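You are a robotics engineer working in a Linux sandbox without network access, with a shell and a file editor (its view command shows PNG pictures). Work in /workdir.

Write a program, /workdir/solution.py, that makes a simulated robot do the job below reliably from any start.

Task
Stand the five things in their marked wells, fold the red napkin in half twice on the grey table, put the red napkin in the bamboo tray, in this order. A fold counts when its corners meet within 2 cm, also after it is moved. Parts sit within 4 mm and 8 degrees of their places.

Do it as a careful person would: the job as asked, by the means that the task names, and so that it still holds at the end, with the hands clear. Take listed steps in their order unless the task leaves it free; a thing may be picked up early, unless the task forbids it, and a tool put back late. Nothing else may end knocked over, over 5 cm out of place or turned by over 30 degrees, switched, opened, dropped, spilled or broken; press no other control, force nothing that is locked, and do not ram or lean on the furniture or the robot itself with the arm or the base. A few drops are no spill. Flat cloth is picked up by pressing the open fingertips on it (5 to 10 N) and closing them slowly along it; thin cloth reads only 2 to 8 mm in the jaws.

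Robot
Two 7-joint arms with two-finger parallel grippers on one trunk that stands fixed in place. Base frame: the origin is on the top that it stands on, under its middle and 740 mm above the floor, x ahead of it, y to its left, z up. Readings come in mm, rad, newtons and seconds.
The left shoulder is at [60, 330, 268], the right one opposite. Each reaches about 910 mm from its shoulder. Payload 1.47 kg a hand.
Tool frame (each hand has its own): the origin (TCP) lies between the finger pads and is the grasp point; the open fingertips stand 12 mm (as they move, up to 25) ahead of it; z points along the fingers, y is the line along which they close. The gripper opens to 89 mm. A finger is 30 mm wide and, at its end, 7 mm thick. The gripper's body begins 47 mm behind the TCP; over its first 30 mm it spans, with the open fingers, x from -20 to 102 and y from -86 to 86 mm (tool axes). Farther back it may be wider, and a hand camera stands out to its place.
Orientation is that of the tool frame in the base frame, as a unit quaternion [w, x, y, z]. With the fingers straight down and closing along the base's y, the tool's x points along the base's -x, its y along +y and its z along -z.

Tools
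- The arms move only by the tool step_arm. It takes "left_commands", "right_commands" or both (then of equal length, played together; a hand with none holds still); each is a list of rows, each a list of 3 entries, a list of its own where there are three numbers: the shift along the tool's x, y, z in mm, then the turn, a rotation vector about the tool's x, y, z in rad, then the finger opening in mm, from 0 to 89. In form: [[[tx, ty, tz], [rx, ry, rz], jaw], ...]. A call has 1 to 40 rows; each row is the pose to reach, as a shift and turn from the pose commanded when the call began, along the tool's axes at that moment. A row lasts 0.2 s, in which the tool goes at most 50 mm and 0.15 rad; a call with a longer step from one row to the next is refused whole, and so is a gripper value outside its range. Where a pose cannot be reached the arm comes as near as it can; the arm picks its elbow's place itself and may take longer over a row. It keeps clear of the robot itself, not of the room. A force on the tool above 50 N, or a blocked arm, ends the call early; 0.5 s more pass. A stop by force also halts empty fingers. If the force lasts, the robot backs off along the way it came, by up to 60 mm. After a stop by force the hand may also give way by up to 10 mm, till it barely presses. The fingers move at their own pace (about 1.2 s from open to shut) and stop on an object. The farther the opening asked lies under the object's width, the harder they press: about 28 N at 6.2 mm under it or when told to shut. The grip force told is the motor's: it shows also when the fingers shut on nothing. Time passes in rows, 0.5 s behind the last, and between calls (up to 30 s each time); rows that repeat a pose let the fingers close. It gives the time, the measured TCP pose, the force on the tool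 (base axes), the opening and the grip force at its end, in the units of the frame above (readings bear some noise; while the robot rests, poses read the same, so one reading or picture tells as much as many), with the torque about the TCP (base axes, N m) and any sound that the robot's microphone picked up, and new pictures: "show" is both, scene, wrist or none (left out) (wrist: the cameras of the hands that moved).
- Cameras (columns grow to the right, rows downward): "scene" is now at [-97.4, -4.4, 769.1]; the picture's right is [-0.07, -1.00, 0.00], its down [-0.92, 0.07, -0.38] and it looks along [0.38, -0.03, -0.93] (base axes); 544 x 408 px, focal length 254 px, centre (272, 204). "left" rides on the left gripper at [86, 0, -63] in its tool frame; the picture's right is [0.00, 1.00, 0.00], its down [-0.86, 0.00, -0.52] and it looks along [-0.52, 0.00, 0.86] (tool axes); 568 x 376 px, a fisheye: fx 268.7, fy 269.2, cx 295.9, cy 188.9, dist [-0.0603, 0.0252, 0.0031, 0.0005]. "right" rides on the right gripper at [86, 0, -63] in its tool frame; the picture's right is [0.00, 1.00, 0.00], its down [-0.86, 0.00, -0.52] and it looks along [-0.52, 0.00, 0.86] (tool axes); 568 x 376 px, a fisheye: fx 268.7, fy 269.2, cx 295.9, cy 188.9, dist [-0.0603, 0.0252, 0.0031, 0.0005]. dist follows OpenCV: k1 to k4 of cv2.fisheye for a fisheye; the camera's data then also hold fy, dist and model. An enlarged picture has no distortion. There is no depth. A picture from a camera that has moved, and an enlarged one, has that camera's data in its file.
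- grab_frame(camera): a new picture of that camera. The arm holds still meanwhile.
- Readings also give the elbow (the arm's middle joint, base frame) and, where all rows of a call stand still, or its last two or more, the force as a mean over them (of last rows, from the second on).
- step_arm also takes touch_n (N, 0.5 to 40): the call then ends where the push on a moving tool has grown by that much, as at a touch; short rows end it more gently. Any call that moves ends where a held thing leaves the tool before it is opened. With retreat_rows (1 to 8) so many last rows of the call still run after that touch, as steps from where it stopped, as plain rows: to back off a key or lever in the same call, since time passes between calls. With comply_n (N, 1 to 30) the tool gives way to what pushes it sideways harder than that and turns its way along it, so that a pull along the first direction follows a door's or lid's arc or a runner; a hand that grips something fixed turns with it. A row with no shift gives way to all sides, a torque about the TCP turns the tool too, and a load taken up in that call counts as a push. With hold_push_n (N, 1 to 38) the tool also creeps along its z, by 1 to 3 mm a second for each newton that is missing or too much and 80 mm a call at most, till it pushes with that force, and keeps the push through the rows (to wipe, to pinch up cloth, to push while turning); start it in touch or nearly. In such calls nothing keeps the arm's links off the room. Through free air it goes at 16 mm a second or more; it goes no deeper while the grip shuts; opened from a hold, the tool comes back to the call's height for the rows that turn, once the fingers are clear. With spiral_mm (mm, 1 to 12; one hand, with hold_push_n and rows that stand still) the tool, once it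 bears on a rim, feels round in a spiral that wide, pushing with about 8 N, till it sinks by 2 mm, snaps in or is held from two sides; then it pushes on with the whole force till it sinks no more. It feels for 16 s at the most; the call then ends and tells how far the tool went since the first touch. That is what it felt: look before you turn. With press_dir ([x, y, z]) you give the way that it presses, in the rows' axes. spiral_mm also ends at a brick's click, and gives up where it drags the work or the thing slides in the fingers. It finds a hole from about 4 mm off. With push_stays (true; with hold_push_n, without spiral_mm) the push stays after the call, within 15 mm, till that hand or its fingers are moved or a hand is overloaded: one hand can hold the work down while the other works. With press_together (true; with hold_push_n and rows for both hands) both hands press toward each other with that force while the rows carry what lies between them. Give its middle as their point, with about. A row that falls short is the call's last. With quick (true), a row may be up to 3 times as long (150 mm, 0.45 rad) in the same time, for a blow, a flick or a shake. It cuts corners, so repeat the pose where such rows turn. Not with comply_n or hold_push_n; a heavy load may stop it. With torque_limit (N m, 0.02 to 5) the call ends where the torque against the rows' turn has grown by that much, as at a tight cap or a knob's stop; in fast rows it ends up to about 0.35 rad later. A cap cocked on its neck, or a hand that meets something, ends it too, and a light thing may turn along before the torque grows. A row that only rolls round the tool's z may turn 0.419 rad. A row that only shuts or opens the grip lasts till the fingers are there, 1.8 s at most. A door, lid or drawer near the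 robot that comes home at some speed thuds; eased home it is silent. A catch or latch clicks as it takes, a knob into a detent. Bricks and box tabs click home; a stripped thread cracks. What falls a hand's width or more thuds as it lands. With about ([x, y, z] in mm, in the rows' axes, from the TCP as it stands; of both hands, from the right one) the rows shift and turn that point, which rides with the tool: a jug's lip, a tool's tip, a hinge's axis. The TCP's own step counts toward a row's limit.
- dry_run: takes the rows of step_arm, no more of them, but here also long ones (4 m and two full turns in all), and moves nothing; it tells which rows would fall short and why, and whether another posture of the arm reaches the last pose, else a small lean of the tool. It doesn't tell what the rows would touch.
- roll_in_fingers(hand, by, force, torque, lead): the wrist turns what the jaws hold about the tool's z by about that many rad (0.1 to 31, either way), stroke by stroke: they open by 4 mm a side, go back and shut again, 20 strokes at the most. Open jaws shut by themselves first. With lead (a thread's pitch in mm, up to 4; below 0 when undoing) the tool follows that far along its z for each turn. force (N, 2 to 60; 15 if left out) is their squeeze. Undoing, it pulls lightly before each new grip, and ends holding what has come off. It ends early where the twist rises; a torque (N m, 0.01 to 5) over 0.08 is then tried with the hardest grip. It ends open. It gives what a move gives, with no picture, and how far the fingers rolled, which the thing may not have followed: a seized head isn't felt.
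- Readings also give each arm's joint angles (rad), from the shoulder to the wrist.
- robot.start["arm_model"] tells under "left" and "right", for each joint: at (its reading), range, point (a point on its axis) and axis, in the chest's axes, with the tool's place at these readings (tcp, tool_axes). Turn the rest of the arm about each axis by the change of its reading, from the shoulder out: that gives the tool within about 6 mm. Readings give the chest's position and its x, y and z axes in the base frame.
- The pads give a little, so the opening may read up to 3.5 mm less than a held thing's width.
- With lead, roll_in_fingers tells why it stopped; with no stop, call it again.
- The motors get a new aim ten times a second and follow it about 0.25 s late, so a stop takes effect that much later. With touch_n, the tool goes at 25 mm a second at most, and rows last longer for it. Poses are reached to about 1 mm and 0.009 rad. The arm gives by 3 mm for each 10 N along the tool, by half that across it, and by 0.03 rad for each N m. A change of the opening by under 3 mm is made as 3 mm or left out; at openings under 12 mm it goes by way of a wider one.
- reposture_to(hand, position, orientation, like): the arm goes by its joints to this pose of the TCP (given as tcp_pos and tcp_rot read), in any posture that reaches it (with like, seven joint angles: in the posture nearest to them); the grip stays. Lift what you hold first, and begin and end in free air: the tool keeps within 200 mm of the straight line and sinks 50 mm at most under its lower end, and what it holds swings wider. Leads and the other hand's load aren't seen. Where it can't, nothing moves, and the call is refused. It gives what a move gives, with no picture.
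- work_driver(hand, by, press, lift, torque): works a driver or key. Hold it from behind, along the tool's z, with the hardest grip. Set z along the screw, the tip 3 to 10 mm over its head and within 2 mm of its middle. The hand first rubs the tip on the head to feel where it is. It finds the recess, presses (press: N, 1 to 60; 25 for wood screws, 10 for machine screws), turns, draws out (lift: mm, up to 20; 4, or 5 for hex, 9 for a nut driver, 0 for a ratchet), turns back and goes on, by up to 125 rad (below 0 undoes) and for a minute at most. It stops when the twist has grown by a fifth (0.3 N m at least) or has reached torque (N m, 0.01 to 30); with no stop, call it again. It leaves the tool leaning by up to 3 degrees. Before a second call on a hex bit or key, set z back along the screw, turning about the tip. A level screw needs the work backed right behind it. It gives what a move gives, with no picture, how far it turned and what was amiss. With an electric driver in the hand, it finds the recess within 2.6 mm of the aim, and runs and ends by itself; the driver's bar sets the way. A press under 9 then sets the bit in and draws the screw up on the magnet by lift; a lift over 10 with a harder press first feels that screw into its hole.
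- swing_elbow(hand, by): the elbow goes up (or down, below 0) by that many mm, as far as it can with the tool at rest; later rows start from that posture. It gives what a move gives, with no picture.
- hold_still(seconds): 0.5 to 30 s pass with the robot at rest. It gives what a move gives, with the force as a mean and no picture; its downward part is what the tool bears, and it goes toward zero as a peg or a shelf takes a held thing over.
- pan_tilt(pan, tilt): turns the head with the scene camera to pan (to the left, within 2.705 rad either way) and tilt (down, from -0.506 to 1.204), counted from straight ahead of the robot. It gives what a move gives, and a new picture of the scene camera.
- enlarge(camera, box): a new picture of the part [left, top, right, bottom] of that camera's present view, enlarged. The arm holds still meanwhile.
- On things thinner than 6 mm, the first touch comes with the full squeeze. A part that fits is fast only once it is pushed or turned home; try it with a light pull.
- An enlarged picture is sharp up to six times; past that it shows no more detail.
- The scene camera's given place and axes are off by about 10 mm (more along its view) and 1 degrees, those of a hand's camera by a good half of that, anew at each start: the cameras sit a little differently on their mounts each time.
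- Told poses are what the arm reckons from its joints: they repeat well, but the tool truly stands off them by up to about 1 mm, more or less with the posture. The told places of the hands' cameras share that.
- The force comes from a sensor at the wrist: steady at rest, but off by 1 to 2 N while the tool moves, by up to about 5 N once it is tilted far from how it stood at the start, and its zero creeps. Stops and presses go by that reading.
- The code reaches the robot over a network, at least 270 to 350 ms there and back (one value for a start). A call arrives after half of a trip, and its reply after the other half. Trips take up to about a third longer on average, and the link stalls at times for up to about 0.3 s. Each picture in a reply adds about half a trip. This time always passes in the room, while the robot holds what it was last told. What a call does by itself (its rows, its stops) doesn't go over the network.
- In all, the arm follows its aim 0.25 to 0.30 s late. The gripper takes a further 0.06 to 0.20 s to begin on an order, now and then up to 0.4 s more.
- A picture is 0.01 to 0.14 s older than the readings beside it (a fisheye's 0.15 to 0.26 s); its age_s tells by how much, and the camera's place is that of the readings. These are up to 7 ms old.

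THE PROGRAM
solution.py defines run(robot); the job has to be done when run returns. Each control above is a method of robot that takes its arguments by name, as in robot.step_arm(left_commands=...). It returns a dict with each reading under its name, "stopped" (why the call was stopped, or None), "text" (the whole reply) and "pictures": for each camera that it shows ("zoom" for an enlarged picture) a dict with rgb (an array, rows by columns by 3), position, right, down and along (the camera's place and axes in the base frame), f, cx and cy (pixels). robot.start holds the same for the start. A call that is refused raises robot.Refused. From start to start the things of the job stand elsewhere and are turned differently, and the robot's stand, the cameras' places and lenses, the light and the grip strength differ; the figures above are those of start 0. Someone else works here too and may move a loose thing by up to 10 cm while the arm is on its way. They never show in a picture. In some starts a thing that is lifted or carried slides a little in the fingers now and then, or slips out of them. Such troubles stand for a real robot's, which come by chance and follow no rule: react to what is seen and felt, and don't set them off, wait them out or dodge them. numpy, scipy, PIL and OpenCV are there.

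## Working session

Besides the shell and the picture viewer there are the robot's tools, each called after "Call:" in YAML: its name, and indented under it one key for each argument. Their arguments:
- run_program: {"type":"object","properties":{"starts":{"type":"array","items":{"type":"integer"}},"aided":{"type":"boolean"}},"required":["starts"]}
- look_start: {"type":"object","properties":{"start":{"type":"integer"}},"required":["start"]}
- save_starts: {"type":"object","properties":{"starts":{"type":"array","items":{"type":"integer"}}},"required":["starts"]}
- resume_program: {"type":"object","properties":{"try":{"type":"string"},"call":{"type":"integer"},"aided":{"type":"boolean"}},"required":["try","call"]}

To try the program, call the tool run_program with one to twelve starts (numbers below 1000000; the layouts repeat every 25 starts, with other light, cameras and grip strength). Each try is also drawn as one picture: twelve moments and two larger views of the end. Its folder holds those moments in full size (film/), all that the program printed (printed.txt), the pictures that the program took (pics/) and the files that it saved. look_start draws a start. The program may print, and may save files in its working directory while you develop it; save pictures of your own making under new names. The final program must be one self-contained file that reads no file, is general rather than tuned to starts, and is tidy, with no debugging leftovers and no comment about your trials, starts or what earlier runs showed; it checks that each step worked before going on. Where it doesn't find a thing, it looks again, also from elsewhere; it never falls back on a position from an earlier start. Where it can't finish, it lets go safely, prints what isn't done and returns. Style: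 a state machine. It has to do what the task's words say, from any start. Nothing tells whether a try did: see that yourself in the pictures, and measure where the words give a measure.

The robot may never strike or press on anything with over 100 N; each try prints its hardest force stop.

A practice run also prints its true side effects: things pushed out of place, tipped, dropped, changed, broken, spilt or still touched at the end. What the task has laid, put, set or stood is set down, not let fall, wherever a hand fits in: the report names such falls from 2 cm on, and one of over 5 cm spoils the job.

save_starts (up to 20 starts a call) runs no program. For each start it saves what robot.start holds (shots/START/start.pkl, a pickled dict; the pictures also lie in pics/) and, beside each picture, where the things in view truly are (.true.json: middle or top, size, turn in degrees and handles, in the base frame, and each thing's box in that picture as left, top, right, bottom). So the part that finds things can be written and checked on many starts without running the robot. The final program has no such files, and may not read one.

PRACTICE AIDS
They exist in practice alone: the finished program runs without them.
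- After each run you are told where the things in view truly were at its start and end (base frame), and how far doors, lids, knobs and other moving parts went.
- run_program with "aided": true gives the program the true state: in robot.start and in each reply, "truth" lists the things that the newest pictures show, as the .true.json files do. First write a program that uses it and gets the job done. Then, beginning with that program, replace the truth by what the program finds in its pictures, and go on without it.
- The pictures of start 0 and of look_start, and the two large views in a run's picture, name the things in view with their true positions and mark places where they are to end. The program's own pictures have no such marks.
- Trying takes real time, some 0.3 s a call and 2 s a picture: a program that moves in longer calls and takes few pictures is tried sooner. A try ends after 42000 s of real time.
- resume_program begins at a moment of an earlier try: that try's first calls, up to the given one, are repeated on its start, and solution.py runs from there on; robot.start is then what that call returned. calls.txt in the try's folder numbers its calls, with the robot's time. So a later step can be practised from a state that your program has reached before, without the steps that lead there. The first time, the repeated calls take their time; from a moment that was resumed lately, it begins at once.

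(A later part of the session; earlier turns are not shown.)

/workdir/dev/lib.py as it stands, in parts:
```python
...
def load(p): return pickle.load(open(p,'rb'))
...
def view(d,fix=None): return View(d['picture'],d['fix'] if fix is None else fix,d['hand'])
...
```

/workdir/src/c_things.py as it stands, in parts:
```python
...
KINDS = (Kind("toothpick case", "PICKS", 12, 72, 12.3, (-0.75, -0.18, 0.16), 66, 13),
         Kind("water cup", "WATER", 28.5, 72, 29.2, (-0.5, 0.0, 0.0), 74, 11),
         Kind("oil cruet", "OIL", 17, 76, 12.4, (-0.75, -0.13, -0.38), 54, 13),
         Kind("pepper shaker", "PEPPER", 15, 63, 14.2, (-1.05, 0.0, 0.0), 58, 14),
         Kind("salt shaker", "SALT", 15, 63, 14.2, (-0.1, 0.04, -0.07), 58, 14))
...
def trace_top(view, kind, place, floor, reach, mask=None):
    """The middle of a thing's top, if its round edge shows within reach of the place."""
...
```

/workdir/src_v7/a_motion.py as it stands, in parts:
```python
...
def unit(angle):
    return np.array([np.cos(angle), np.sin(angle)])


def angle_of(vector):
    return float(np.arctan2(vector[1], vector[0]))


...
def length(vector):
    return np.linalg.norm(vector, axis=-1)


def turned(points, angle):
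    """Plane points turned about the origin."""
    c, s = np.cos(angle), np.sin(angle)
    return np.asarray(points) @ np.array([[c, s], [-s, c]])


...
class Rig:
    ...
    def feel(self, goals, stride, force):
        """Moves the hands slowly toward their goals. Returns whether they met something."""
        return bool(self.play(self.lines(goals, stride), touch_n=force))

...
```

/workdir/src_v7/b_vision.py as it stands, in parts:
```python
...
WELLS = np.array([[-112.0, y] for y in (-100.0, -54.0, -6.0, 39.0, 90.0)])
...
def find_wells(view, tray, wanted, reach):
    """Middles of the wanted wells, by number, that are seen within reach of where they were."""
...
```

```bash
cd /workdir; cat src/d_cloth.py
```

```text
# ---------------------------------------------------------------- the napkin

CLOTH_PLAN = Plan((20, -520), (560, 480), 1.0)
OUTLINE_STEP = 2.0
SIDE = 332.0            # of the open napkin
LAYER = 1.0             # what the jaws read for each layer of it


def redness_of(view):
    """Above zero where a pixel has the napkin's colour; yellow and brown stay below."""
    shades = shades_of(view)
    return shades[..., 1] + np.minimum(shades[..., 2], 0.1)


def evenly(loop, step):
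    """A closed line, drawn anew with points about step apart."""
    loop = np.vstack([loop, loop[:1]])
    run = np.r_[0, np.cumsum(length(np.diff(loop, axis=0)))]
    stops = np.linspace(0, run[-1], int(run[-1] / step), endpoint=False)
    return np.stack([np.interp(stops, run, loop[:, k]) for k in (0, 1)], -1)


def area_of(loop):
    """The area within a closed line; below zero if it runs clockwise."""
    return cv2.contourArea(np.asarray(loop, np.float32), True)


def red_patches(view, z):
    """1 for each cell of the plan that shows the napkin's colour at that height."""
    red = CLOTH_PLAN.draw(view, redness_of(view) * view.open_part(), z)
    level = np.clip(0.45 * cv2.dilate(red, np.ones((7, 7))), 0.17, 0.6)
    return cv2.morphologyEx((red > level).astype(np.uint8), cv2.MORPH_CLOSE, np.ones((3, 3)))


def has_moved(view, outline, height):
    """Whether the napkin, at most that high, shows well beyond the outline that it had."""
    outside = np.ones(CLOTH_PLAN.places.shape[:2], np.uint8)
    cv2.fillPoly(outside, [CLOTH_PLAN.pixel_of(outline).round().astype(np.int32)], 0)
    distance, places = cv2.distanceTransform(outside, cv2.DIST_L2, 3), CLOTH_PLAN.places
    rays = [places + (view.place[:2] - places) * z / view.place[2] for z in np.linspace(0, height, 4)]
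    beyond = np.min([cv2.remap(distance, CLOTH_PLAN.pixel_of(ray).astype(np.float32), None, 1) for ray in rays], 0)
    return np.sum(red_patches(view, 0.0) & (beyond > 8) & (beyond < 60)) > 600


def napkin_outline(view, z=1.0):
    """The outline of the largest red patch at that height, anticlockwise, or None."""
    loops = cv2.findContours(red_patches(view, z), cv2.RETR_EXTERNAL, cv2.CHAIN_APPROX_NONE)[0]
    loop = max(loops, key=cv2.contourArea, default=None)
    if loop is None or cv2.contourArea(loop) < 8000:
        return None
    loop = evenly(CLOTH_PLAN.place_of(loop[:, 0]), OUTLINE_STEP)
    return loop if area_of(loop) > 0 else loop[::-1]


def fit_line(points):
    """A point on the best line, its direction from the first point on, and the points' scatter."""
    middle = points.mean(0)
    way = np.linalg.svd(points - middle, full_matrices=False)[2][0]
    way = way * np.sign(way @ (points[-1] - points[0]))
    return middle, way, float(np.std((points - middle) @ [-way[1], way[0]]))


def crossing(one, other):
    """Where two lines meet, each given as a point and a direction."""
    along = np.linalg.lstsq(np.array([one[1], -other[1]]).T, other[0] - one[0], rcond=None)[0]
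    return one[0] + along[0] * one[1]


def distances(points, loop):
    return length(points[:, None] - loop).min(1)


@dataclass
class Tip:
    """A place where the outline juts out. trust is 1 for a flat, square corner of the cloth."""
    place: np.ndarray
    edges: dict     # the ways in which the outline runs on (1) and back (-1) from it
    trust: float
    index: int      # in the outline


def bends_of(outline, span):
    """How far the outline turns to the left at each point, between chords of that many steps."""
    before, after = outline - np.roll(outline, span, 0), np.roll(outline, -span, 0) - outline
    return wrap(np.arctan2(after[:, 1], after[:, 0]) - np.arctan2(before[:, 1], before[:, 0]))


def tips_of(outline, others):
    """The outline's tips. The outlines from other views part from it where the cloth is raised."""
    bend, tips = bends_of(outline, 10), []
    while len(tips) < 8 and bend.max() > 0.3:
        best = bend.argmax()
        near = np.roll(outline, 20 - best, 0)[:41]
        bend[np.arange(best - 20, best + 21) % len(bend)] = 0
        arrival, departure = fit_line(near[:17]), fit_line(near[-17:])
        skew = wrap(angle_of(departure[1]) - angle_of(arrival[1])) - PI / 2
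        bluntness = distances(crossing(arrival, departure)[None], near)[0]
        parallax = min(distances(near[10:31], other).mean() for other in others)
        doubts = np.array([skew / 0.3, bluntness / 5, max(arrival[2], departure[2]) / 1.2, parallax / 1.6])
        place = crossing(arrival, departure) if bluntness < 6 else near[20]
        edges = {1: angle_of(departure[1]), -1: angle_of(-arrival[1])}
        tips.append(Tip(place, edges, 1 / (1 + doubts @ doubts / 2), best))
    return tips


def stretch(outline, first, second):
    """The part of the outline from one tip on to another."""
    return np.roll(outline, -first.index, 0)[:(second.index - first.index) % len(outline)]


def likely_edges(outline, tips):
    """Pairs of tips, in their order on the outline; those most like the ends of one edge come first:
    sure tips, a side's length apart, with no notch between them."""
    def likeness(pair):
        bends = stretch(bends_of(outline, 6), *pair)
        misfit, notches = len(bends) * OUTLINE_STEP - SIDE, np.maximum(-bends[10:-10], 0).sum() / 6
        return (np.sqrt(pair[0].trust * pair[1].trust) * (0.05 + 1 / (1 + (misfit / 30) ** 2))
                / (1 + (notches / 0.6) ** 2))

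    pairs = [pair for pair in permutations(tips, 2) if 170 < length(pair[0].place - pair[1].place) < SIDE + 15]
    return sorted(pairs, key=likeness, reverse=True)


def smooth_sides(outline, tips):
    """Pairs of tips between which a whole side of the napkin lies straight, with the next sides
    running off square. Each comes with a measure of the doubt that both are flat corners."""
    sides = []
    for first, second in permutations(tips, 2):
        run = second.place - first.place
        lack = SIDE - length(run)
        if abs(lack) < 16 and len(stretch(outline, first, second)) * OUTLINE_STEP < 1.2 * SIDE:
            inward = turned(run, PI / 2) / 4
            bends = (first.place + inward, first.place, second.place, second.place + inward)
            stray = distances(np.vstack([np.linspace(a, b, 12) for a, b in zip(bends, bends[1:])]), outline).max()
            if stray + abs(lack) / 2 < 24:
                sides.append((stray + max(lack, -lack / 2) + 40 * (1 - min(first.trust, second.trust)), first, second))
    return sides


def square_of(outline):
    """The four corners, anticlockwise, of the four-sided figure that best fits the outline,
    and how far the outline strays from it."""
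    box = cv2.boxPoints(cv2.minAreaRect(outline.astype(np.float32))).astype(float)
    corners = box if area_of(box) > 0 else box[::-1]
    for _ in range(2):
        ends = [length(outline - corner).argmin() for corner in corners]
        sides = [np.roll(outline, -a, 0)[:(b - a) % len(outline)] for a, b in zip(ends, np.roll(ends, -1))]
        if min(len(side) for side in sides) < 25:
            return corners, np.inf
        lines = [fit_line(side[3:-3]) for side in sides]
        corners = np.array([crossing(lines[i - 1], lines[i]) for i in range(4)])
    frame = evenly(corners, OUTLINE_STEP)
    return corners, max(distances(outline, frame).max(), distances(frame, outline).max())


def blemish(outline, corner, neighbours):
    """How far the outline stays off a corner, or waves along the sides next to it."""
    near = outline[length(outline - corner) < 60] - corner
    worst = length(near).min(initial=60)
    for neighbour in neighbours:
        along, across = turned(near, -angle_of(neighbour - corner)).T
        beside = across[along > np.maximum(np.abs(across), 8)]
        worst = max(worst, np.ptp(beside) if len(beside) else np.inf)
    return worst


def trust_at(corner, tips):
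    return min(tips, key=lambda tip: length(tip.place - corner)).trust if tips else 0.0


def lies_open(outline, tips, stroked, slack):
    """Whether the outline is the whole napkin's, with no corner turned in.

    Front corners that were stroked over the table's edge hide no fold, though they may curl up a little.
    """
    corners, stray = square_of(outline)
    sides = length(corners - np.roll(corners, 1, 0))
    flaws = [stray - 13, np.abs(sides - SIDE).max() - 11]
    for i, corner in enumerate(corners):
        spot = blemish(outline, corner, corners[[i - 1, i - 3]]) - 8.7
        front = stroked and corner[0] > corners[:, 0].mean()
        flaws += [spot - 4] if front else [spot, 50 * (0.285 - trust_at(corner, tips))]
    return max(flaws) < slack


def middle_lines(outline, tips):
    """The ends of the lines that halve the napkin, measured off from sides that lie smooth; the surest first."""
    half, found = int(SIDE / 2 / OUTLINE_STEP), []
    for _, first, second in smooth_sides(outline, tips):
        sides = (np.roll(outline[::-1], first.index, 0)[:half + 15], np.roll(outline, -second.index, 0)[:half + 15])
        lines = [fit_line(points[3:-3]) for points in (stretch(outline, first, second), *sides)]
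        flaws = np.array([(length(second.place - first.place) - SIDE) / 12,
                          *[line[2] / 3 for line in lines], *[lines[0][1] @ line[1] / 0.12 for line in lines[1:]],
                          *[0.25 / tip.trust for tip in (first, second)]])
        ends = [side[np.abs(length(side - tip.place) - SIDE / 2).argmin()]
                for side, tip in zip(sides, (first, second))]
        if np.abs(flaws).max() < 1:
            found.append((flaws @ flaws, np.array(ends)))
    return [ends for _, ends in sorted(found, key=lambda entry: entry[0])]


def folded_corners(outline, folds, front):
    """The outline's corners if it has the shape that so many folds give, or None.

    The first two are the right and the left end of the short side that lies farthest ahead.
    They are measured off from the far side, for the near one may droop over the table's edge.
    """
    corners, stray = square_of(outline)
    sides = length(corners - np.roll(corners, -1, 0))
    corners = np.roll(corners, -max(range(4), key=lambda i: (corners[i] + corners[i - 3])[0] * (sides[i] < 250)), 0)
    runs, drooping = corners[:2] - corners[:1:-1], corners[:2, 0] > front - 5
    lacks = SIDE / folds + 1 - length(runs)
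    widths = length(corners[::2] - corners[1::2]) - SIDE / 2 - 2
    if stray > 9 + 1.5 * folds + 7 * drooping.any() or np.abs(widths).max() > 14 \
            or np.any(np.abs(lacks) > 14 + 40 * drooping):
        return None
    corners[:2] += runs * (lacks / length(runs))[:, None]
    return corners


def edges_at(outline, corner):
    """The x and the y at which the outline's two edges run close by a corner; its own where one does not show."""
    near, far = np.abs(outline - corner).T, np.abs(outline - corner).T[::-1]
    parts = [line[mask] for line, mask in zip(outline.T, (near < 22) & (far > near + 6) & (far < 45))]
    return np.array([np.median(part) if len(part) > 3 else own for part, own in zip(parts, corner)])
```

```bash
cd /workdir; ls dev; cat dev/t79.py; echo ------; cat dev/t83.py; echo ------; cat dev/t84.py 2>/dev/null; echo -----; cat dev/t85.py; echo ----; cat dev/sub.py; cat dev/lib.py
```

```text
base.py
c1.py
e1.py
e2.py
e3.py
e4.py
e5.py
e6.py
e7.py
e8.py
fix.py
fixed.py
hands.py
k1.py
k2.py
k3.py
k4.py
kin.py
lib.py
lim.py
log.py
ly.py
m.py
mont.py
outl.pkl
p1.py
pv.py
pv2.py
pv3.py
q.py
queue.txt
r1.py
show.sh
spy.py
spy2.py
src_old
src_old2
sub.py
sum.py
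t1.py
t10.py
t11.py
t12.py
t13.py
t14.py
t2.py
t20.py
t21.py
t22.py
t23.py
t24.py
t25.py
t26.py
t27.py
t28.py
t29.py
t3.py
t30.py
t31.py
t32.py
t33.py
t34.py
t35.py
t36.py
t4.py
t40.py
t41.py
t42.py
t43.py
t44.py
t45.py
t46.py
t47.py
t5.py
t50.py
t51.py
t52.py
t53.py
t54.py
t55.py
t56.py
t57.py
t58.py
t59.py
t6.py
t60.py
t61.py
t62.py
t63.py
t64.py
t65.py
t66.py
t67.py
t68.py
t69.py
t7.py
t70.py
t71.py
t72.py
t73.py
t74.py
t75.py
t76.py
t77.py
t78.py
t79.py
t8.py
t80.py
t81.py
t82.py
t83.py
t84.py
t85.py
t9.py
trace.py
v1.py
vw.py
whole.py
x.py
y.py
z.py
zj.py
zv.py
exec(open('dev/lib.py').read())
import os,re
out=[]
for r in sorted(sum([glob.glob(f'runs/{a}*') for a in sys.argv[1:]],[])):
    run=os.path.basename(r)
    if not os.path.exists(r+'/views.pkl'): continue
    V=load(r+'/views.pkl')
    for i,d in enumerate(V):
        if d['tag']=='place' and 'hand' in d:
            if d['picture']['rgb'].ndim<3: d['picture']['rgb']=cv2.imdecode(d['picture']['rgb'],1)
            p=d['hand'][0]; t=min([t for t in d['truth'] or [] if t['name'] in [k.name for k in KINDS]],key=lambda t:length(np.array(t['centre'])-p),default=None)
            out.append(dict(d,run=run,t=t,truth=None))
pickle.dump(out,open('pics/held.pkl','wb')); print(len(out)); print(out[1]['t'])
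------
exec(open('dev/lib.py').read())
import re
D=[d for d in load('pics/held.pkl') if d['t']]
NUM={'toothpick case':3,'water cup':4,'oil cruet':2,'pepper shaker':1,'salt shaker':0}
for k in KINDS:
  R=[];N=[]
  for d in D:
    if d['t']['name']!=k.name: continue
    v=view(d); p,ax,g=d['hand']; h=angle_of(ax[:,0]); ones=np.ones(v.rgb.shape[:2],np.float32); n=NUM[k.name]
    ty=round((p[1]+(2.3*k.top+30+k.reach)*np.sin(h)-WELLS[n,1]-20)/50)*50+20
    tray=np.array([300.,ty,0.]); well=find_wells(v,tray,[n],8).get(n)
    guess=p[:2]+k.reach*unit(h); top=trace_top(v,k,guess,95,6.0,ones)
    if top is None or well is None: print('none',d['run'],top,well); continue
    sh=60*blurred(np.log(v.rgb+10),0.6)
    _,rt,_=trace_circle(v,sh,top,95+k.height,k.top,3.0,mask=ones)
    true=np.array([187.7,ty+WELLS[n,1]-0.5])-d['t']['centre'][:2]
    dist=v.place[2]-95-k.height
    slide=dist*(k.top/rt-1); ts=95+k.height/2-d['t']['centre'][2]+(p[2]-95-k.grip)
    R.append((*turned(top-guess,-h),*turned(well-top-true,-h),slide,ts,d['t']['tilt'],rt,dist)); N.append(d['run'])
  A=np.array(R); G=A[(A[:,6]<2)&(np.abs(A[:,5])<3)]; print(k.name,len(A),'mean',G.mean(0),'\n   std',G.std(0))
  for j in (0,1):
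    c=np.polyfit(G[:,j],G[:,2+j],1); print('   fit',c,'res',(G[:,2+j]-np.polyval(c,G[:,j])).std().round(2),'max',np.abs(G[:,2+j]).max().round(1),np.abs(G[:,2+j]-np.polyval(c,G[:,j])).max().round(1))
  for n,a in zip(N,A):
    if abs(a[4]-G[:,4].mean())>2.5 or abs(a[5])>2.5: print('      ',n,a)
------
exec(open('dev/lib.py').read())
D=[d for d in load('pics/held.pkl') if d['t']]
want=[('065_start78',0),('065_start79',0),('066_start89',0),('066_start83',0),('066_start83',2),('066_start84',2),('066_start84',3),('060_start42',3),('064_start63',3),('066_start93',4),('064_start67',4),('066_start85',4)]
ims=[]
for w,k in want:
    d=[d for d in D if d['run']==w and d['t']['name']==KINDS[k].name][0]; im=np.ascontiguousarray(d['picture']['rgb']).astype('u1'); im=cv2.resize(im,(230,int(im.shape[0]*230/im.shape[1])),interpolation=cv2.INTER_AREA)
    cv2.putText(im,f"{w} z{d['t']['foot_top_z'][0]}",(3,12),0,0.4,(255,0,255),1); ims.append(im)
save(tile(ims,6))
-----
import glob,re,numpy as np,collections
C=collections.defaultdict(list)
for f in sorted(glob.glob('runs/06*/log.txt')):
    L=open(f).read()
    for m in re.finditer(r'top (\w+) 95.0 (.*)\n((?:   feel.*\n)*)(\w+ \w+)?',L):
        F=[eval(x) for x in re.findall(r'feel \w+ \[\((\[.*?\], [\d.-]+),',m[3])]
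        if not F: continue
        C[m[1]].append((F,m[4],f[5:16]))
for k,R in C.items():
    first=[F[0][1]-4 for F,_,_ in R]; print(k,len(R),'first seated',sum(x<8 for x in first), 'seated lacking',np.percentile([F[-1][1]-4 for F,n,_ in R if n=='STATE check_seat'],[0,10,50,90,100]).round(1))
    for F,n,r in R:
        if len(F)>1: print('    ',r,[round(x[1]-4) for x in F],(np.array(F[-1][0])-F[0][0])[:2].round(1),n if n!='STATE check_seat' else '')
----
def sub(p,*pairs):
    p=p if '/' in p else [f for f in __import__('glob').glob('src/'+p+'_*.py')][0]
    s=open(p).read()
    for a,b in pairs:
        assert s.count(a)==1,(p,a,s.count(a))
        s=s.replace(a,b)
    open(p,'w').write(s)
import pickle,json,time,glob,sys
for f in sorted(glob.glob('src/*.py')): exec(open(f).read())
np.set_printoptions(precision=2, suppress=True, linewidth=170)
def load(p): return pickle.load(open(p,'rb'))
def things(s):
    th={}
    for c in ['scene','left','right']:
        for t in json.load(open(f'shots/{s%25}/pics/000_{c}.true.json'))['things']: th.setdefault(t['name'],t)
    return th
def view(d,fix=None): return View(d['picture'],d['fix'] if fix is None else fix,d['hand'])
def save(im,name='a'): cv2.imwrite(f'pics/{name}.png',np.clip(im,0,255).astype('u1')[:,:,::-1])
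def tile(ims,cols):
    H=max(i.shape[0] for i in ims);W=max(i.shape[1] for i in ims)
    ims=[np.pad(i,((0,H-i.shape[0]),(0,W-i.shape[1]),(0,0))) for i in ims]
    while len(ims)%cols: ims.append(ims[0]*0)
    return np.vstack([np.hstack(ims[i:i+cols]) for i in range(0,len(ims),cols)])
S0=load('shots/0/start.pkl'); ARMS={h:Arm(S0['arm_model'][h],np.array(S0['chest position'])) for h in HANDS}

def views_of(run):
    V=[d for f in sorted(glob.glob(f'runs/{run}/views*.pkl')) for d in load(f)]
    for d in V:
        if d['picture']['rgb'].ndim<3: d['picture']['rgb']=cv2.imdecode(d['picture']['rgb'],1)
    return V
```

```bash
cd /workdir; for s in 83 84 85 86 87 88 89 90 91 92 93 94; do echo "== $s"; grep -n -i -A4 "iron?\|pressed" runs/066_start$s/log.txt | cut -c1-220 | head -24; done
```

```text
== 83
74:   iron? [ 151. -217.] 0.61
75:   iron? [ 477. -245.] 0.72
76:   iron? [499.  85.] 0.28
77-   feel False [([489.5, 77.1, 27.9], -0.1, [0.0, 0.1, 0.0])]
78:   pressed [490.1  78.   26.1] [-0.7 -0.8  6. ] None
79:   iron? [164. 115.] 0.59
80-STATE survey_napkin 470.7 call 240
81-   TRUE [[473, -244, 1], [152, -219, 1], [164, 115, 1], [493, 84, 9]] 0.98 top 9.0 max 474.0
82-   square [[151, -218], [477, -246], [499, 87], [164, 114]] sides [332. 328. 333. 336.] stray 5.8 area 1.0 front 500.4
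83-STATE fold_once 483.6 call 249
== 84
104:   iron? [165.  95.] 0.58
105:   iron? [ 160. -239.] 0.5
106-   feel False [([174.3, -225.5, 29.4], 0.2, [-0.4, 1.3, 0.7])]
107:   pressed [ 173.9 -225.9   25.6] [-0.7  0.5  5.7] None
108:   iron? [ 499. -239.] 0.66
109:   iron? [493.  95.] 0.48
110-   feel False [([483.7, 85.8, 28.2], 0.2, [-0.4, 1.2, 0.5])]
111:   pressed [485.   87.   25.5] [-0.5  1.2  4.8] None
112-STATE survey_napkin 817.7 call 371
113-   TRUE [[170, 99, 2], [494, 92, 1], [496, -236, 1], [160, -232, 3]] 0.97 top 7.0 max 467.0
114-   square [[160, -239], [499, -239], [493, 96], [165, 95]] sides [334. 340. 335. 328.] stray 5.7 area 1.01 front 500.20000000000005
115-STATE fold_once 829.0 call 380
== 85
70:   iron? [ 153. -223.] 0.71
71:   iron? [ 484. -244.] 0.7
72:   iron? [502.  87.] 0.31
73-   feel False [([492.3, 78.4, 27.9], -0.1, [0.6, 0.1, 0.5])]
74:   pressed [493.   79.1  26.6] [ 0.1 -0.9  5.2] None
75:   iron? [167. 109.] 0.66
76-STATE survey_napkin 457.1 call 227
77-   TRUE [[480, -244, 1], [152, -220, 1], [168, 113, 1], [499, 87, 1]] 0.99 top 7.0 max 474.0
78-   square [[153, -223], [484, -244], [503, 89], [167, 109]] sides [332. 331. 334. 336.] stray 5.4 area 1.01 front 500.0
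79-STATE fold_once 469.4 call 236
--
103:   iron? [ 167. -236.] 0.56
104:   iron? [ 503. -237.] 0.56
105:   iron? [499.  97.] 0.43
106-   feel False [([489.4, 88.2, 28.1], 0.1, [0.4, 0.0, -0.2])]
107:   pressed [490.7  89.   26.6] [ 0.7 -0.1  4.8] None
108:   iron? [168.  97.] 0.74
109-STATE survey_napkin 712.5 call 333
110-   TRUE [[167, 101, 1], [497, 97, 2], [496, -239, 1], [164, -229, 1]] 0.98 top 6.0 max 473.0
111-   square [[167, -237], [503, -237], [499, 97], [168, 97]] sides [333. 336. 334. 332.] stray 5.4 area 1.01 front 500.0
112-STATE fold_once 726.7 call 342
== 86
== 87
76:   iron? [151.  93.] 0.56
77:   iron? [ 164. -238.] 0.61
78:   iron? [ 501. -217.] 0.5
79-   feel False [([491.5, -208.8, 28.3], 0.3, [-0.3, 0.2, -0.6])]
80:   pressed [ 492.1 -208.    25.7] [-1.3 -0.5  5.7] None
81:   iron? [475. 116.] 0.52
82-   feel False [([466.7, 106.7, 27.7], -0.3, [-0.2, -0.5, -0.6])]
83:   pressed [467.9 107.9  26. ] [-0.8 -1.3  5.3] None
84-STATE survey_napkin 538.5 call 259
85-   TRUE [[162, -231, 1], [158, 97, 1], [472, 114, 1], [493, -217, 1]] 0.98 top 17.0 max 464.0
86-   square [[151, 93], [163, -237], [500, -217], [477, 117]] sides [327. 331. 337. 336.] stray 7.3 area 1.0 front 500.70000000000005
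87-STATE fold_once 551.2 call 268
== 88
69:   iron? [ 156. -231.] 0.47
70-   feel False [([169.7, -217.2, 29.2], -0.1, [-0.1, 0.2, 0.0])]
71:   pressed [ 169.8 -217.5   26. ] [ 0.2 -0.4  4.3] None
72:   iron? [ 482. -251.] 0.79
73:   iron? [500.  79.] 0.38
74-   feel False [([489.6, 70.0, 27.9], -0.1, [0.0, 0.2, 0.3])]
75:   pressed [490.5  70.8  25.8] [-0.8 -0.8  6. ] None
76:   iron? [165. 101.] 0.65
77-STATE survey_napkin 479.1 call 234
78-   TRUE [[480, -247, 1], [156, -226, 1], [171, 103, 1], [494, 78, 9]] 0.98 top 9.0 max 467.0
79-   square [[154, -231], [482, -250], [505, 83], [165, 99]] sides [331. 329. 334. 340.] stray 9.9 area 1.01 front 500.70000000000005
80-STATE fold_once 490.4 call 243
--
104:   iron? [170. 100.] 0.71
105:   iron? [ 169. -236.] 0.35
106-   feel False [([183.0, -222.4, 29.6], 0.3, [-0.1, 0.4, 0.1])]
107:   pressed [ 182.3 -222.9   26. ] [-1.   0.7  4.6] None
108:   iron? [ 504. -230.] 0.63
109:   iron? [500.  99.] 0.49
110-   feel False [([489.4, 88.4, 27.9], -0.1, [-0.2, 0.4, 0.0])]
111:   pressed [490.8  89.7  26. ] [-0.5  0.1  4.6] None
112-STATE survey_napkin 725.6 call 341
113-   TRUE [[173, 107, 1], [507, 109, 0], [513, -226, -1], [181, -215, 10]] 0.98 top 10.0 max 476.0
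114-   square [[174, 105], [178, -226], [514, -226], [511, 111]] sides [336. 330. 336. 337.] stray 5.5 area 1.02 front 500.70000000000005
== 89
== 90
76:   iron? [161.  51.] 0.59
77:   iron? [ 161. -283.] 0.44
78-   feel False [([178.2, -268.9, 30.5], -0.2, [0.3, 0.4, 0.0])]
79:   pressed [ 176.5 -269.4   26.3] [ 0.5 -0.5  4.3] None
80:   iron? [ 499. -272.] 0.58
81:   iron? [492.  61.] 0.4
82-   feel False [([483.2, 51.0, 28.4], 0.4, [0.0, -0.1, 0.0])]
83:   pressed [484.8  52.3  25.9] [-0.7 -0.8  6.2] None
84-STATE survey_napkin 541.2 call 259
85-   TRUE [[160, -276, 1], [166, 55, 1], [491, 63, 1], [490, -271, 1]] 0.98 top 7.0 max 474.0
86-   square [[161, 51], [161, -282], [499, -272], [495, 62]] sides [334. 333. 338. 334.] stray 7.0 area 1.02 front 500.4
87-STATE fold_once 553.3 call 268
== 91
83:   iron? [163.  98.] 0.54
84-   feel False [([173.2, 89.8, 27.8], -0.2, [0.2, -0.6, -0.4])]
85:   pressed [173.4  91.   25.6] [-0.3 -1.4  5.9] None
86:   iron? [ 164. -234.] 0.59
87:   iron? [ 500. -232.] 0.7
88:   iron? [498. 102.] 0.38
89-   feel False [([489.0, 91.7, 26.6], -1.4, [0.2, -0.2, -0.3])]
90:   pressed [489.7  93.   25.8] [-0.4 -1.   5.3] None
91-STATE survey_napkin 588.6 call 280
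92-   TRUE [[495, 101, 1], [494, -233, 1], [161, -228, 1], [167, 101, 8]] 0.99 top 8.0 max 469.0
93-   square [[163, 99], [164, -234], [500, -232], [498, 102]] sides [335. 332. 336. 334.] stray 4.3 area 1.01 front 500.4
94-STATE fold_once 600.0 call 289
== 92
69:   iron? [163.  95.] 0.56
70:   iron? [ 167. -240.] 0.58
71:   iron? [ 503. -232.] 0.41
72-   feel False [([494.1, -223.2, 27.9], -0.1, [-0.4, -0.1, -0.6])]
73:   pressed [ 495.3 -222.3   25.4] [-0.8 -1.1  6.7] None
74:   iron? [496. 102.] 0.36
75-   feel False [([487.7, 92.6, 26.1], -1.9, [-0.2, -0.6, -0.8])]
76:   pressed [488.4  93.7  25.6] [-1.  -1.2  5.2] None
77-STATE survey_napkin 481.6 call 235
78-   TRUE [[164, -232, 1], [167, 99, 1], [497, 101, 1], [492, -232, 6]] 1.0 top 8.0 max 471.0
79-   square [[163, 94], [167, -240], [502, -232], [497, 103]] sides [334. 334. 336. 335.] stray 6.7 area 1.02 front 500.70000000000005
80-STATE fold_once 494.1 call 244
== 93
69:   iron? [ 164. -237.] 0.47
70-   feel False [([178.1, -223.5, 29.0], -0.2, [-1.1, 0.8, 0.7])]
71:   pressed [ 178.  -223.6   25.7] [-0.9 -0.7  7. ] None
72:   iron? [ 492. -249.] 0.63
73:   iron? [503.  85.] 0.35
74-   feel False [([491.6, 74.7, 28.6], 0.6, [-0.7, 0.4, 0.6])]
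75:   pressed [492.5  75.2  25.6] [-1.1  0.   4.6] None
76:   iron? [166.  93.] 0.67
77-STATE survey_napkin 472.3 call 233
78-   TRUE [[488, -246, 1], [162, -227, 1], [166, 97, 1], [497, 89, 1]] 0.98 top 6.0 max 470.0
79-   square [[163, -237], [492, -249], [503, 85], [166, 93]] sides [330. 329. 334. 337.] stray 6.4 area 1.0 front 500.6
80-STATE fold_once 483.6 call 242
== 94
```

```bash
cd /workdir; diff -rq src src_v7 | head; cat > dev/t86.py <<'EOF'
exec(open('dev/lib.py').read())
D=[d for d in load('pics/held.pkl') if d['t']]
k=KINDS[1]; R=[]
for d in D:
    if d['t']['name']!=k.name: continue
    v=view(d); p,ax,g=d['hand']; h=angle_of(ax[:,0]); ones=np.ones(v.rgb.shape[:2],np.float32)
    guess=p[:2]+k.reach*unit(h); top=trace_top(v,k,guess,95,6.0,ones)
    if top is None: print('none',d['run']); continue
    b=trace_top(v,replace(k,top=26.0,height=2),top,95,14.0,ones)
    if b is None: print('no bottom',d['run']); continue
    R.append((d['run'],*turned(b-top,-h),*turned(top-guess,-h),d['t']['tilt'],d['t']['foot_top_z'][0]))
for r in sorted(R,key=lambda r:r[5]): print(r[0],np.array(r[1:]))
EOF
python3 dev/t86.py; python3 dev/t83.py | grep -v "^       "
```

```text
Files src/c_things.py and src_v7/c_things.py differ
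Files src/d_cloth.py and src_v7/d_cloth.py differ
Files src/e_hands.py and src_v7/e_hands.py differ
Files src/f_job.py and src_v7/f_job.py differ
060_start36 [-0.58  0.08  0.31 -0.57  0.   95.  ]
060_start37 [-0.37 -0.32  0.08 -1.    0.   94.  ]
060_start38 [-0.11 -0.04  0.2   0.16  0.   94.  ]
060_start40 [-0.25  0.01 -0.02 -0.95  0.   95.  ]
060_start41 [-0.09 -0.42 -1.57 -1.09  0.   96.  ]
060_start42 [ 0.02  0.16 -0.97 -1.64  0.   95.  ]
060_start44 [-0.19 -0.19 -0.97 -1.07  0.   94.  ]
060_start45 [-0.25 -0.19 -0.8  -0.76  0.   95.  ]
060_start46 [-0.02 -0.5  -1.76 -1.81  0.   94.  ]
062_start47 [ 0.33  0.34 -0.74 -1.65  0.   96.  ]
062_start48 [-0.28  0.35 -0.73 -1.95  0.   95.  ]
062_start49 [-0.31 -0.35 -0.53 -0.89  0.   96.  ]
062_start52 [ 0.08 -0.6  -1.21 -0.6   0.   95.  ]
062_start53 [-0.27  0.15 -0.99 -1.48  0.   95.  ]
062_start54 [ 0.12 -0.58 -0.98 -1.38  0.   94.  ]
062_start55 [ 0.1  -0.14 -0.95 -1.83  0.   95.  ]
062_start56 [-0.57  0.14 -1.01 -1.69  0.   94.  ]
062_start58 [-0.22 -0.1   0.35 -0.44  0.   95.  ]
064_start59 [-0.42 -0.4  -1.29 -1.41  0.   95.  ]
064_start60 [-0.17 -0.29 -0.44 -1.21  0.   95.  ]
064_start61 [ 0.01 -0.31 -1.28 -1.45  0.   95.  ]
064_start62 [ 0.1  -0.54 -0.81 -1.52  0.   95.  ]
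064_start63 [-0.52 -0.86 -0.83 -0.58  0.   95.  ]
064_start64 [ 0.12 -0.09 -1.37 -0.73  0.   96.  ]
064_start65 [ 0.12 -0.3  -0.87 -1.28  0.   95.  ]
064_start66 [-0.55  0.15 -1.25 -1.8   0.   95.  ]
064_start67 [-0.18 -0.6  -0.77 -0.48  0.   94.  ]
064_start68 [-0.49 -0.57 -0.04 -0.53  0.   94.  ]
064_start69 [-0.26 -0.04 -1.57 -1.35  0.   94.  ]
064_start70 [-0.19 -0.01 -1.44 -0.86  0.   95.  ]
065_start71 [-0.39  0.08 -0.05 -1.01  0.   94.  ]
065_start73 [-0.64 -0.39 -0.79 -0.92  0.   95.  ]
065_start74 [-0.22 -0.6  -0.43 -1.56  0.   95.  ]
065_start75 [-0.14  0.11 -1.44 -1.43  0.   94.  ]
065_start76 [-0.45 -0.61 -1.39 -1.13  0.   95.  ]
065_start77 [-0.15  0.43 -1.34 -1.11  0.   95.  ]
065_start79 [-0.12 -0.01 -1.25 -0.76  0.   95.  ]
065_start80 [ 0.07  0.24 -0.59 -1.45  0.   94.  ]
065_start81 [-0.36 -0.5  -1.39 -0.67  0.   95.  ]
066_start83 [-0.35 -0.43 -1.17 -1.41  0.   95.  ]
066_start84 [ 0.19 -0.21 -1.35 -1.05  0.   95.  ]
066_start85 [-0.2  -0.58 -0.45 -1.43  0.   94.  ]
066_start87 [-0.26 -0.38 -0.92 -1.53  0.   95.  ]
066_start88 [-0.13 -0.32 -0.34 -0.85  0.   94.  ]
066_start90 [-0.18 -0.18 -1.03 -1.    0.   95.  ]
066_start91 [-0.47 -0.72 -0.56 -1.01  0.   95.  ]
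066_start92 [ 0.04 -0.37 -0.99 -1.46  0.   95.  ]
066_start93 [-0.17  0.04 -0.55 -0.15  0.   95.  ]
062_start51 [ 0.62 -0.63 -0.27 -1.33  1.   95.  ]
065_start78 [ 0.54 -0.86 -2.7  -1.25  1.   95.  ]
066_start94 [-1.48 -0.16  0.61 -1.69  1.   95.  ]
060_start39 [ 1.76 -0.6  -0.78 -0.81  2.   95.  ]
060_start43 [ 2.03 -0.24  0.23 -1.44  2.   94.  ]
065_start72 [ 2.12 -0.73 -4.38 -1.    2.   94.  ]
062_start50 [ 4.28  0.41 -2.24 -1.38  3.   94.  ]
065_start82 [ 2.97 -0.14 -1.8  -0.79  3.   93.  ]
066_start86 [10.33  0.85 -5.8  -3.25  8.   95.  ]
toothpick case 60 mean [ -0.67  -0.98   0.04  -0.07  -0.08  -0.02   0.12  12.31 101.91] 
   std [0.46 0.57 0.88 0.66 0.84 0.75 0.33 0.1  7.01]
   fit [-0.41 -0.24] res 0.86 max 3.7 3.8
   fit [-0.69 -0.75] res 0.52 max 1.8 1.3
water cup 57 mean [ -0.84  -1.14  -0.05   0.45  -0.8   -0.05   0.06  29.42 109.18] 
   std [0.61 0.45 0.75 0.77 0.62 0.53 0.24 0.17 6.82]
   fit [0.23 0.14] res 0.73 max 3.5 3.0
   fit [-1.09 -0.78] res 0.59 max 3.1 1.8
oil cruet 55 mean [-0.55 -0.9  -0.1   0.06  0.01 -0.03  0.06 12.4  85.45] 
   std [0.48 0.52 1.01 0.74 0.72 0.53 0.23 0.1  6.87]
   fit [-0.61 -0.43] res 0.97 max 3.8 3.8
   fit [-0.94 -0.78] res 0.55 max 3.0 1.6
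pepper shaker 57 mean [ -0.81  -0.94  -0.05   0.05   5.71   0.03   0.13  13.46 102.73] 
   std [0.64 0.51 1.05 0.76 2.19 0.58 0.34 0.27 7.1 ]
   fit [-0.38 -0.36] res 1.02 max 3.5 3.9
   fit [-1.09 -0.97] res 0.52 max 2.7 1.6
salt shaker 54 mean [  0.57  -0.9   -0.89   0.07  -1.03  -0.07   0.13  14.35 103.03] 
   std [0.85 0.47 0.95 0.91 1.94 0.53 0.34 0.29 6.21]
   fit [-0.13 -0.82] res 0.95 max 3.3 2.4
   fit [-1.1  -0.93] res 0.75 max 3.7 3.4
```

```bash
cd /workdir; python3 dev/t85.py; cat dev/log.py dev/fixed.py | head -120
```

```text
PICKS 59 first seated 55 seated lacking [-1.5 -0.6 -0.2  0.7  3.5]
     060_start42 [14, 0] [0.8 0.5] 
     065_start78 [19, 19, 19, 19, 19, 19, 19, 19, 19, 19, 19, 19, 19, 19, 19, 19, 19] [ 3.1 -2.9] None
     065_start79 [17, 17, 17, 17, 17, 16, 16, 16, 17, 17, 17, 17, 17, 16, 16, 16, 16] [ 2.3 -3.2] None
     066_start86 [14, 0] [ 1.4 -0.3] 
OIL 55 first seated 48 seated lacking [-2.2 -0.5  0.1  1.   4.9]
     062_start47 [14, 1] [ 2.5 -0.4] 
     062_start48 [14, 0] [ 1.2 -0.2] 
     062_start50 [14, 13, 15, 15, 15, 15, 1] [-0.2 -1.8] 
     064_start61 [15, 15, 15, 15, 15, 15, 1] [ 1.7 -1.2] 
     064_start62 [15, 2] [ 1.2 -0.5] 
     065_start79 [12, 0] [ 1.2 -0.3] 
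     066_start83 [18, 18, 18, 18, 18, 5] [-0.2 -1.2] 
PEPPER 57 first seated 47 seated lacking [-0.6 -0.4  0.1  0.9  3.8]
     060_start41 [14, 14, 15, 15, 16, 15, 2] [ 1.1 -1.1] 
     060_start42 [17, 17, 17, 18, 17, 17, 4] [-0.1 -1.6] 
     060_start43 [12, 0] [ 0.5 -0.2] 
     062_start48 [14, 0] [ 1.3 -0.7] 
     062_start51 [16, 16, 17, 17, 17, 17, 3] [-0.7 -1.9] 
     064_start61 [14, 1] [ 2.1 -0.4] 
     064_start69 [13, 13, 14, 14, 15, 1] [-1.3 -1.4] 
     065_start79 [14, 2] [ 1.7 -0.5] 
     066_start86 [13, 0] [ 2.9 -0.7] 
     066_start94 [13, 0] [1.  0.6] 
SALT 55 first seated 50 seated lacking [-0.7 -0.4  0.   0.7  5.8]
     062_start48 [12, 14, 0] [1.4 2. ] 
     062_start56 [12, 14, 0] [0.3 1.5] 
     064_start67 [18, 18, 19, 19, 19, 6] [-0.7 -1.1] 
     065_start81 [18, 17, 19, 19, 19, 19, 6] [ 0.4 -1.4] 
     066_start85 [13, 0] [0.7 0.4] 
WATER 57 first seated 41 seated lacking [-2.1 -0.5  0.   1.1  7.9]
     060_start36 [10, 9, 0] [1.3 1.8] 
     060_start40 [10, 10, 1] [1.3 1.6] 
     060_start42 [10, 0] [ 0.3 -0.8] 
     060_start46 [14, 10, 10, 14, 14, 14, 14] [ 1.2 -2.6] None
     062_start47 [14, 0] [ 2.4 -1.2] 
     062_start50 [13, 12, 12, 12, 12, 12, 12, 11, -2] [5.1 0.2] 
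     062_start51 [12, 11, 0] [ 1.5 -0.5] 
     062_start52 [10, 10, 0] [ 0.7 -0.1] 
     062_start53 [10, 10, 0] [1.3 0.1] 
     062_start54 [10, 0] [ 0.7 -0.4] 
     064_start65 [9, 0] [-0.5  1.3] 
     064_start66 [10, 10, 0] [1.2 1.5] 
     065_start71 [11, 10, 1] [1.2 0.7] 
     065_start74 [10, 10, 0] [ 1.  -0.3] 
     065_start82 [13, 0] [ 2.6 -0.7] 
     066_start94 [12, 12, 11, 11, 9, 11, 9, 9, 9, 8, 7] [0.  4.8] 
import sys, pickle, time, traceback
np.set_printoptions(precision=2, suppress=True, linewidth=170)
class Logged:
    """dev wrapper: logs calls"""
    def __init__(s, robot):
        s.r = robot; s.start = robot.start; s.Refused = robot.Refused; s.n = 0; s.f = open('calls.log', 'w'); s.truth = robot.start.get('truth'); s.t0=time.time()
        if len(s.start.get('pictures', {})) < 3:
            s.start = dict(s.start); s.start['pictures'] = dict(pickle.load(open('/workdir/shots/0/start.pkl', 'rb'))['pictures'], **s.start.get('pictures', {}))
    nap = None
    def __getattr__(s, name):
        def call(**kw):
            r = getattr(s.r, name)(**kw); s.n += 1
            if r.get('truth'): s.truth = r['truth']
            o = {k: (len(v) if k.endswith('commands') else v) for k, v in kw.items() if k not in ('like', 'orientation')}
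            line = f"{s.n} {name} {o} real {time.time()-s.t0:.0f}"
            if 'right_tcp_pos' in r:
                hs = [h for h in HANDS if h + '_commands' in kw or kw.get('hand') == h]
                line += f" t={r['clock']} " + ' '.join(f"|{h[0]} {r[h+'_tcp_pos']} F{r[h+'_force']} gap {r[h+'_finger_gap']} gf {r[h+'_grip_force']}" for h in hs) + f" {r['stopped']}"
            keys = ('clock','left_','right_','chest','head','left joints','right joints','left elbow','right elbow')
            if name not in ('enlarge','grab_frame'):
                for l in r['text'].split('\n'):
                    if l and not l.startswith(keys) and 'every row is in reach' not in l: line += '\n      > ' + l[:330]
            print(line, file=s.f, flush=True)
            return r
        return call
    def true(s, name):
        for t in s.truth or []:
            if t['name'] == name: return t
def keep(name, obj):
    pickle.dump(obj, open(name + '.pkl', 'wb'))
VIEWS = []
_look = Rig.look
def look_logged(self, camera, around=None):
    v = _look(self, camera, around)
    VIEWS.append(dict(picture=dict(v.picture, rgb=cv2.imencode('.png', np.asarray(v.picture['rgb'], np.uint8))[1]), hand=v.hand, fix=self.fix[camera].copy(), camera=camera, truth=self.robot.truth, n=self.robot.n, tag=getattr(self, 'tag', '')))
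    return v
Rig.look = look_logged
def dev_run(main):
    def run(robot):
        sys.stdout = open('log.txt', 'w', buffering=1)
        try: main(Logged(robot))
        except Exception: traceback.print_exc(file=sys.stdout)
        for i in range(0, len(VIEWS), 70): keep('views' + (str(i // 70) if i else ''), VIEWS[i:i + 70])
    return run
FIX = np.array([-0.6489991083952897, -0.5666983016593325, 4.95923738472077, -0.00046913073776190035, -0.0029383405060898673, -0.0033614319477180167]); TRAY_Y = 270
```

```bash
cd /workdir; cat > dev/t87.py <<'EOF'
exec(open('dev/lib.py').read())
import re
D=[d for d in load('pics/held.pkl') if d['t']]
NUM={'toothpick case':3,'water cup':4,'oil cruet':2,'pepper shaker':1,'salt shaker':0}
R=[]
for k in KINDS:
  seen={}
  for d in D:
    if d['t']['name']!=k.name: continue
    v=view(d); p,ax,g=d['hand']; h=angle_of(ax[:,0]); ones=np.ones(v.rgb.shape[:2],np.float32); n=NUM[k.name]
    ty=round((p[1]+(2.3*k.top+30+k.reach)*np.sin(h)-WELLS[n,1]-20)/50)*50+20
    tray=np.array([300.,ty,0.]); well=find_wells(v,tray,[n],8).get(n)
    guess=p[:2]+k.reach*unit(h); top=trace_top(v,k,guess,95,6.0,ones)
    if top is None or well is None: continue
    L=open(f"runs/{d['run']}/log.txt").read()
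    M=list(re.finditer(r'top '+k.label+r' 95.0 (.*)\n((?:   feel.*\n)*)',L)); j=seen.get(d['run'],0); seen[d['run']]=j+1
    if j>=len(M): continue
    F=[eval(x) for x in re.findall(r'feel \w+ \[\((\[.*?\], [\d.-]+),',M[j][2])]
    if not F: continue
    true=np.array([187.7,ty+WELLS[n,1]-0.5])-d['t']['centre'][:2]
    ts=95+k.height/2-d['t']['centre'][2]+(p[2]-95-k.grip)
    if abs(ts)>2.5 or d['t']['tilt']>1: continue
    R.append((n,*turned(well-top-true,-h),*turned(top-guess,-h),F[0][1]-4<8))
A=np.array(R)
for name,sel in (('cup',A[:,0]==4),('others',A[:,0]!=4)):
    B=A[sel]; ok=B[:,5]>0
    print(name,len(B),ok.sum(),'miss errs',B[~ok][:,1:3].round(1).tolist()); print('   miss top-guess lat',B[~ok][:,4].round(1))
    def nll(v,E):
        z=(v[2]-length(E-v[:2]))/np.exp(v[3]); return np.sum(np.logaddexp(0,-z*(2*ok-1)))+0.05*(v[:2]@v[:2])
    from scipy.optimize import minimize
    for nm,E in (('true err',B[:,1:3]),('by tcp line',np.c_[0*B[:,0],-B[:,4]])):
        r=minimize(nll,[0,0,2,-1],args=(E,),method='Nelder-Mead'); print('   ',nm,r.x,r.fun)
    for lo,hi in ((-3,-1.6),(-1.6,-1.2),(-1.2,-0.8),(-0.8,-0.4),(-0.4,2)):
        s=(B[:,4]>=lo)&(B[:,4]<hi); print('      lat',lo,hi,s.sum(),'missed',(~ok[s]).sum())
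EOF
python3 dev/t87.py
```

```text
cup 51 37 miss errs [[-0.9, 0.2], [-1.2, 0.4], [0.5, 1.7], [0.7, 1.6], [0.9, 1.3], [0.9, 0.4], [0.5, -0.3], [0.2, 0.0], [0.5, 0.2], [0.4, 0.2], [0.0, 0.4], [-0.0, 0.8], [-0.2, 0.7], [-0.5, 2.7]]
   miss top-guess lat [-0.6 -1.  -1.6 -1.8 -1.6 -1.3 -0.6 -1.5 -1.4 -1.3 -1.8 -1.  -1.6 -1.7]
    true err [-1.26 -1.27  3.68  0.34] 28.607966189328778
    by tcp line [-0.   -0.16  1.98 -0.46] 27.888045875271462
      lat -3 -1.6 8 missed 5
      lat -1.6 -1.2 17 missed 5
      lat -1.2 -0.8 14 missed 2
      lat -0.8 -0.4 10 missed 2
      lat -0.4 2 2 missed 0
others 215 199 miss errs [[0.6, 1.3], [1.7, 1.8], [-0.3, 0.9], [0.1, 3.0], [2.0, 1.3], [1.7, 0.2], [-2.2, -0.3], [2.3, 0.3], [-0.3, 2.7], [2.0, -0.9], [1.6, 0.3], [-2.3, -0.3], [1.7, 2.1], [-1.6, 3.0], [-1.3, 0.3], [-1.4, -0.8]]
   miss top-guess lat [-1.6 -2.9 -1.7 -2.3 -1.3 -1.4 -0.5 -1.5 -1.9 -1.2 -1.7 -0.6 -2.5 -1.8 -1.7 -0.9]
    true err [-0.55 -0.5   3.18 -0.51] 40.34219633312648
    by tcp line [-0.07 -0.31  2.33 -1.15] 42.482073092295686
      lat -3 -1.6 20 missed 9
      lat -1.6 -1.2 44 missed 3
      lat -1.2 -0.8 64 missed 2
      lat -0.8 -0.4 55 missed 2
      lat -0.4 2 32 missed 0
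```

```bash
cd /workdir; cat runs/06[456]_*/calls.log | grep "^      >" | sed 's/[-0-9.]\+/N/g' | cut -c1-200 | sort | uniq -c | sort -rn | head -40; echo; grep -v "^   \(TRUE\|square\)" runs/066_start89/log.txt | cut -c1-200 | head -60
```

```text
    346       > stopped in row N (right hand): the force on the tool changed by as much as was asked; the commanded pose now lies on the row's line, as far along as the tool got
     67       > stopped in row N (left hand): the force on the tool changed by as much as was asked; the commanded pose now lies on the row's line, as far along as the tool got
     39       > left hand would fall short: row N, N, N (row N: the arm would meet the other arm; short by N mm and N rad; another posture of the arm reaches the last pose)
     15       > left hand would fall short: row N, N (row N: the arm would meet the other arm; short by N mm and N rad; another posture of the arm reaches the last pose)
      8       > stopped in row N (right hand): the held thing left the tool; the commanded pose is now the measured one
      7       > left hand would fall short: row N (row N: the arm would meet the other arm; short by N mm and N rad; another posture of the arm reaches the last pose)
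      6       > right hand out of reach, approached as far as the arm can: row N (row N: the arm would meet the other arm; short by N mm and N rad)
      5       > left hand out of reach, approached as far as the arm can: row N (row N: the arm would meet the other arm; short by N mm and N rad)
      4       > right hand would fall short: row N (row N: the arm would meet the robot's body; short by N mm and N rad; another posture of the arm reaches the last pose)
      2       > right hand would fall short: row N, N (row N: the arm would meet the robot's body; short by N mm and N rad; another posture of the arm reaches the last pose)
      2       > left hand would fall short: row N, N, N, N, N, N (row N: the arm would meet the other arm; short by N mm and N rad; another posture of the arm reaches the last pose)
      2       > left hand would fall short: row N (row N: the arm would meet the robot's body; short by N mm and N rad; another posture of the arm reaches the last pose)
      2       > heard: thud
      1       > left hand would fall short: row N (row N: the arm would meet the robot's body; short by N mm and N rad; no clear posture reaches the last pose from here; it does with the tool turned by [N, N,
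      1       > left hand would fall short: row N (row N: joint N at its end (N is at the shoulder); short by N mm and N rad; another posture of the arm reaches the last pose)

STATE locate_tray 0.0 call 0
STATE measure_wells 10.5 call 4
STATE survey_things 28.6 call 13
STATE pick 45.0 call 22
   top PICKS 0.0 [-0.36  2.1 ]
STATE carry 58.5 call 29
STATE place 63.8 call 30
   top PICKS 95.0 [2.18 1.92]
Trouble: a hand fell short of its goal
STATE recover 69.1 call 34
Trouble: a hand fell short of its goal
   feel True [([192.1, 245.2, 102.2], 44.2, [0.0, 0.2, 0.1])]
STATE locate_tray 79.2 call 38
STATE measure_wells 83.4 call 41
STATE survey_things 101.3 call 50
STATE stand_up 131.9 call 68
Trouble: row 1 steps farther than a row can; nothing moved
STATE recover 156.3 call 75
STATE locate_tray 159.3 call 77
STATE measure_wells 163.7 call 80
STATE survey_things 181.4 call 89
STATE stand_up 210.6 call 107
Trouble: row 1 steps farther than a row can; nothing moved
STATE recover 235.0 call 114
STATE locate_tray 238.9 call 116
STATE measure_wells 243.6 call 119
STATE survey_things 261.5 call 128
STATE stand_up 290.1 call 146
Trouble: row 1 steps farther than a row can; nothing moved
STATE recover 315.0 call 153
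STATE locate_tray 317.9 call 155
STATE measure_wells 322.2 call 158
STATE survey_things 339.9 call 167
STATE stand_up 367.6 call 185
Trouble: row 1 steps farther than a row can; nothing moved
STATE recover 391.6 call 192
STATE locate_tray 394.6 call 194
STATE measure_wells 399.1 call 197
STATE survey_things 417.2 call 206
STATE stand_up 447.1 call 224
Trouble: row 1 steps farther than a row can; nothing moved
STATE recover 472.0 call 231
STATE locate_tray 475.0 call 233
STATE measure_wells 479.5 call 236
STATE survey_things 498.0 call 245
STATE stand_up 527.6 call 263
Trouble: row 1 steps farther than a row can; nothing moved
STATE recover 552.4 call 270
Not done: the toothpick case is not in its well; the water cup is not in its well; the oil cruet is not in its well; the pepper shaker is not in its well; the salt shaker is not in its well; the napki
```

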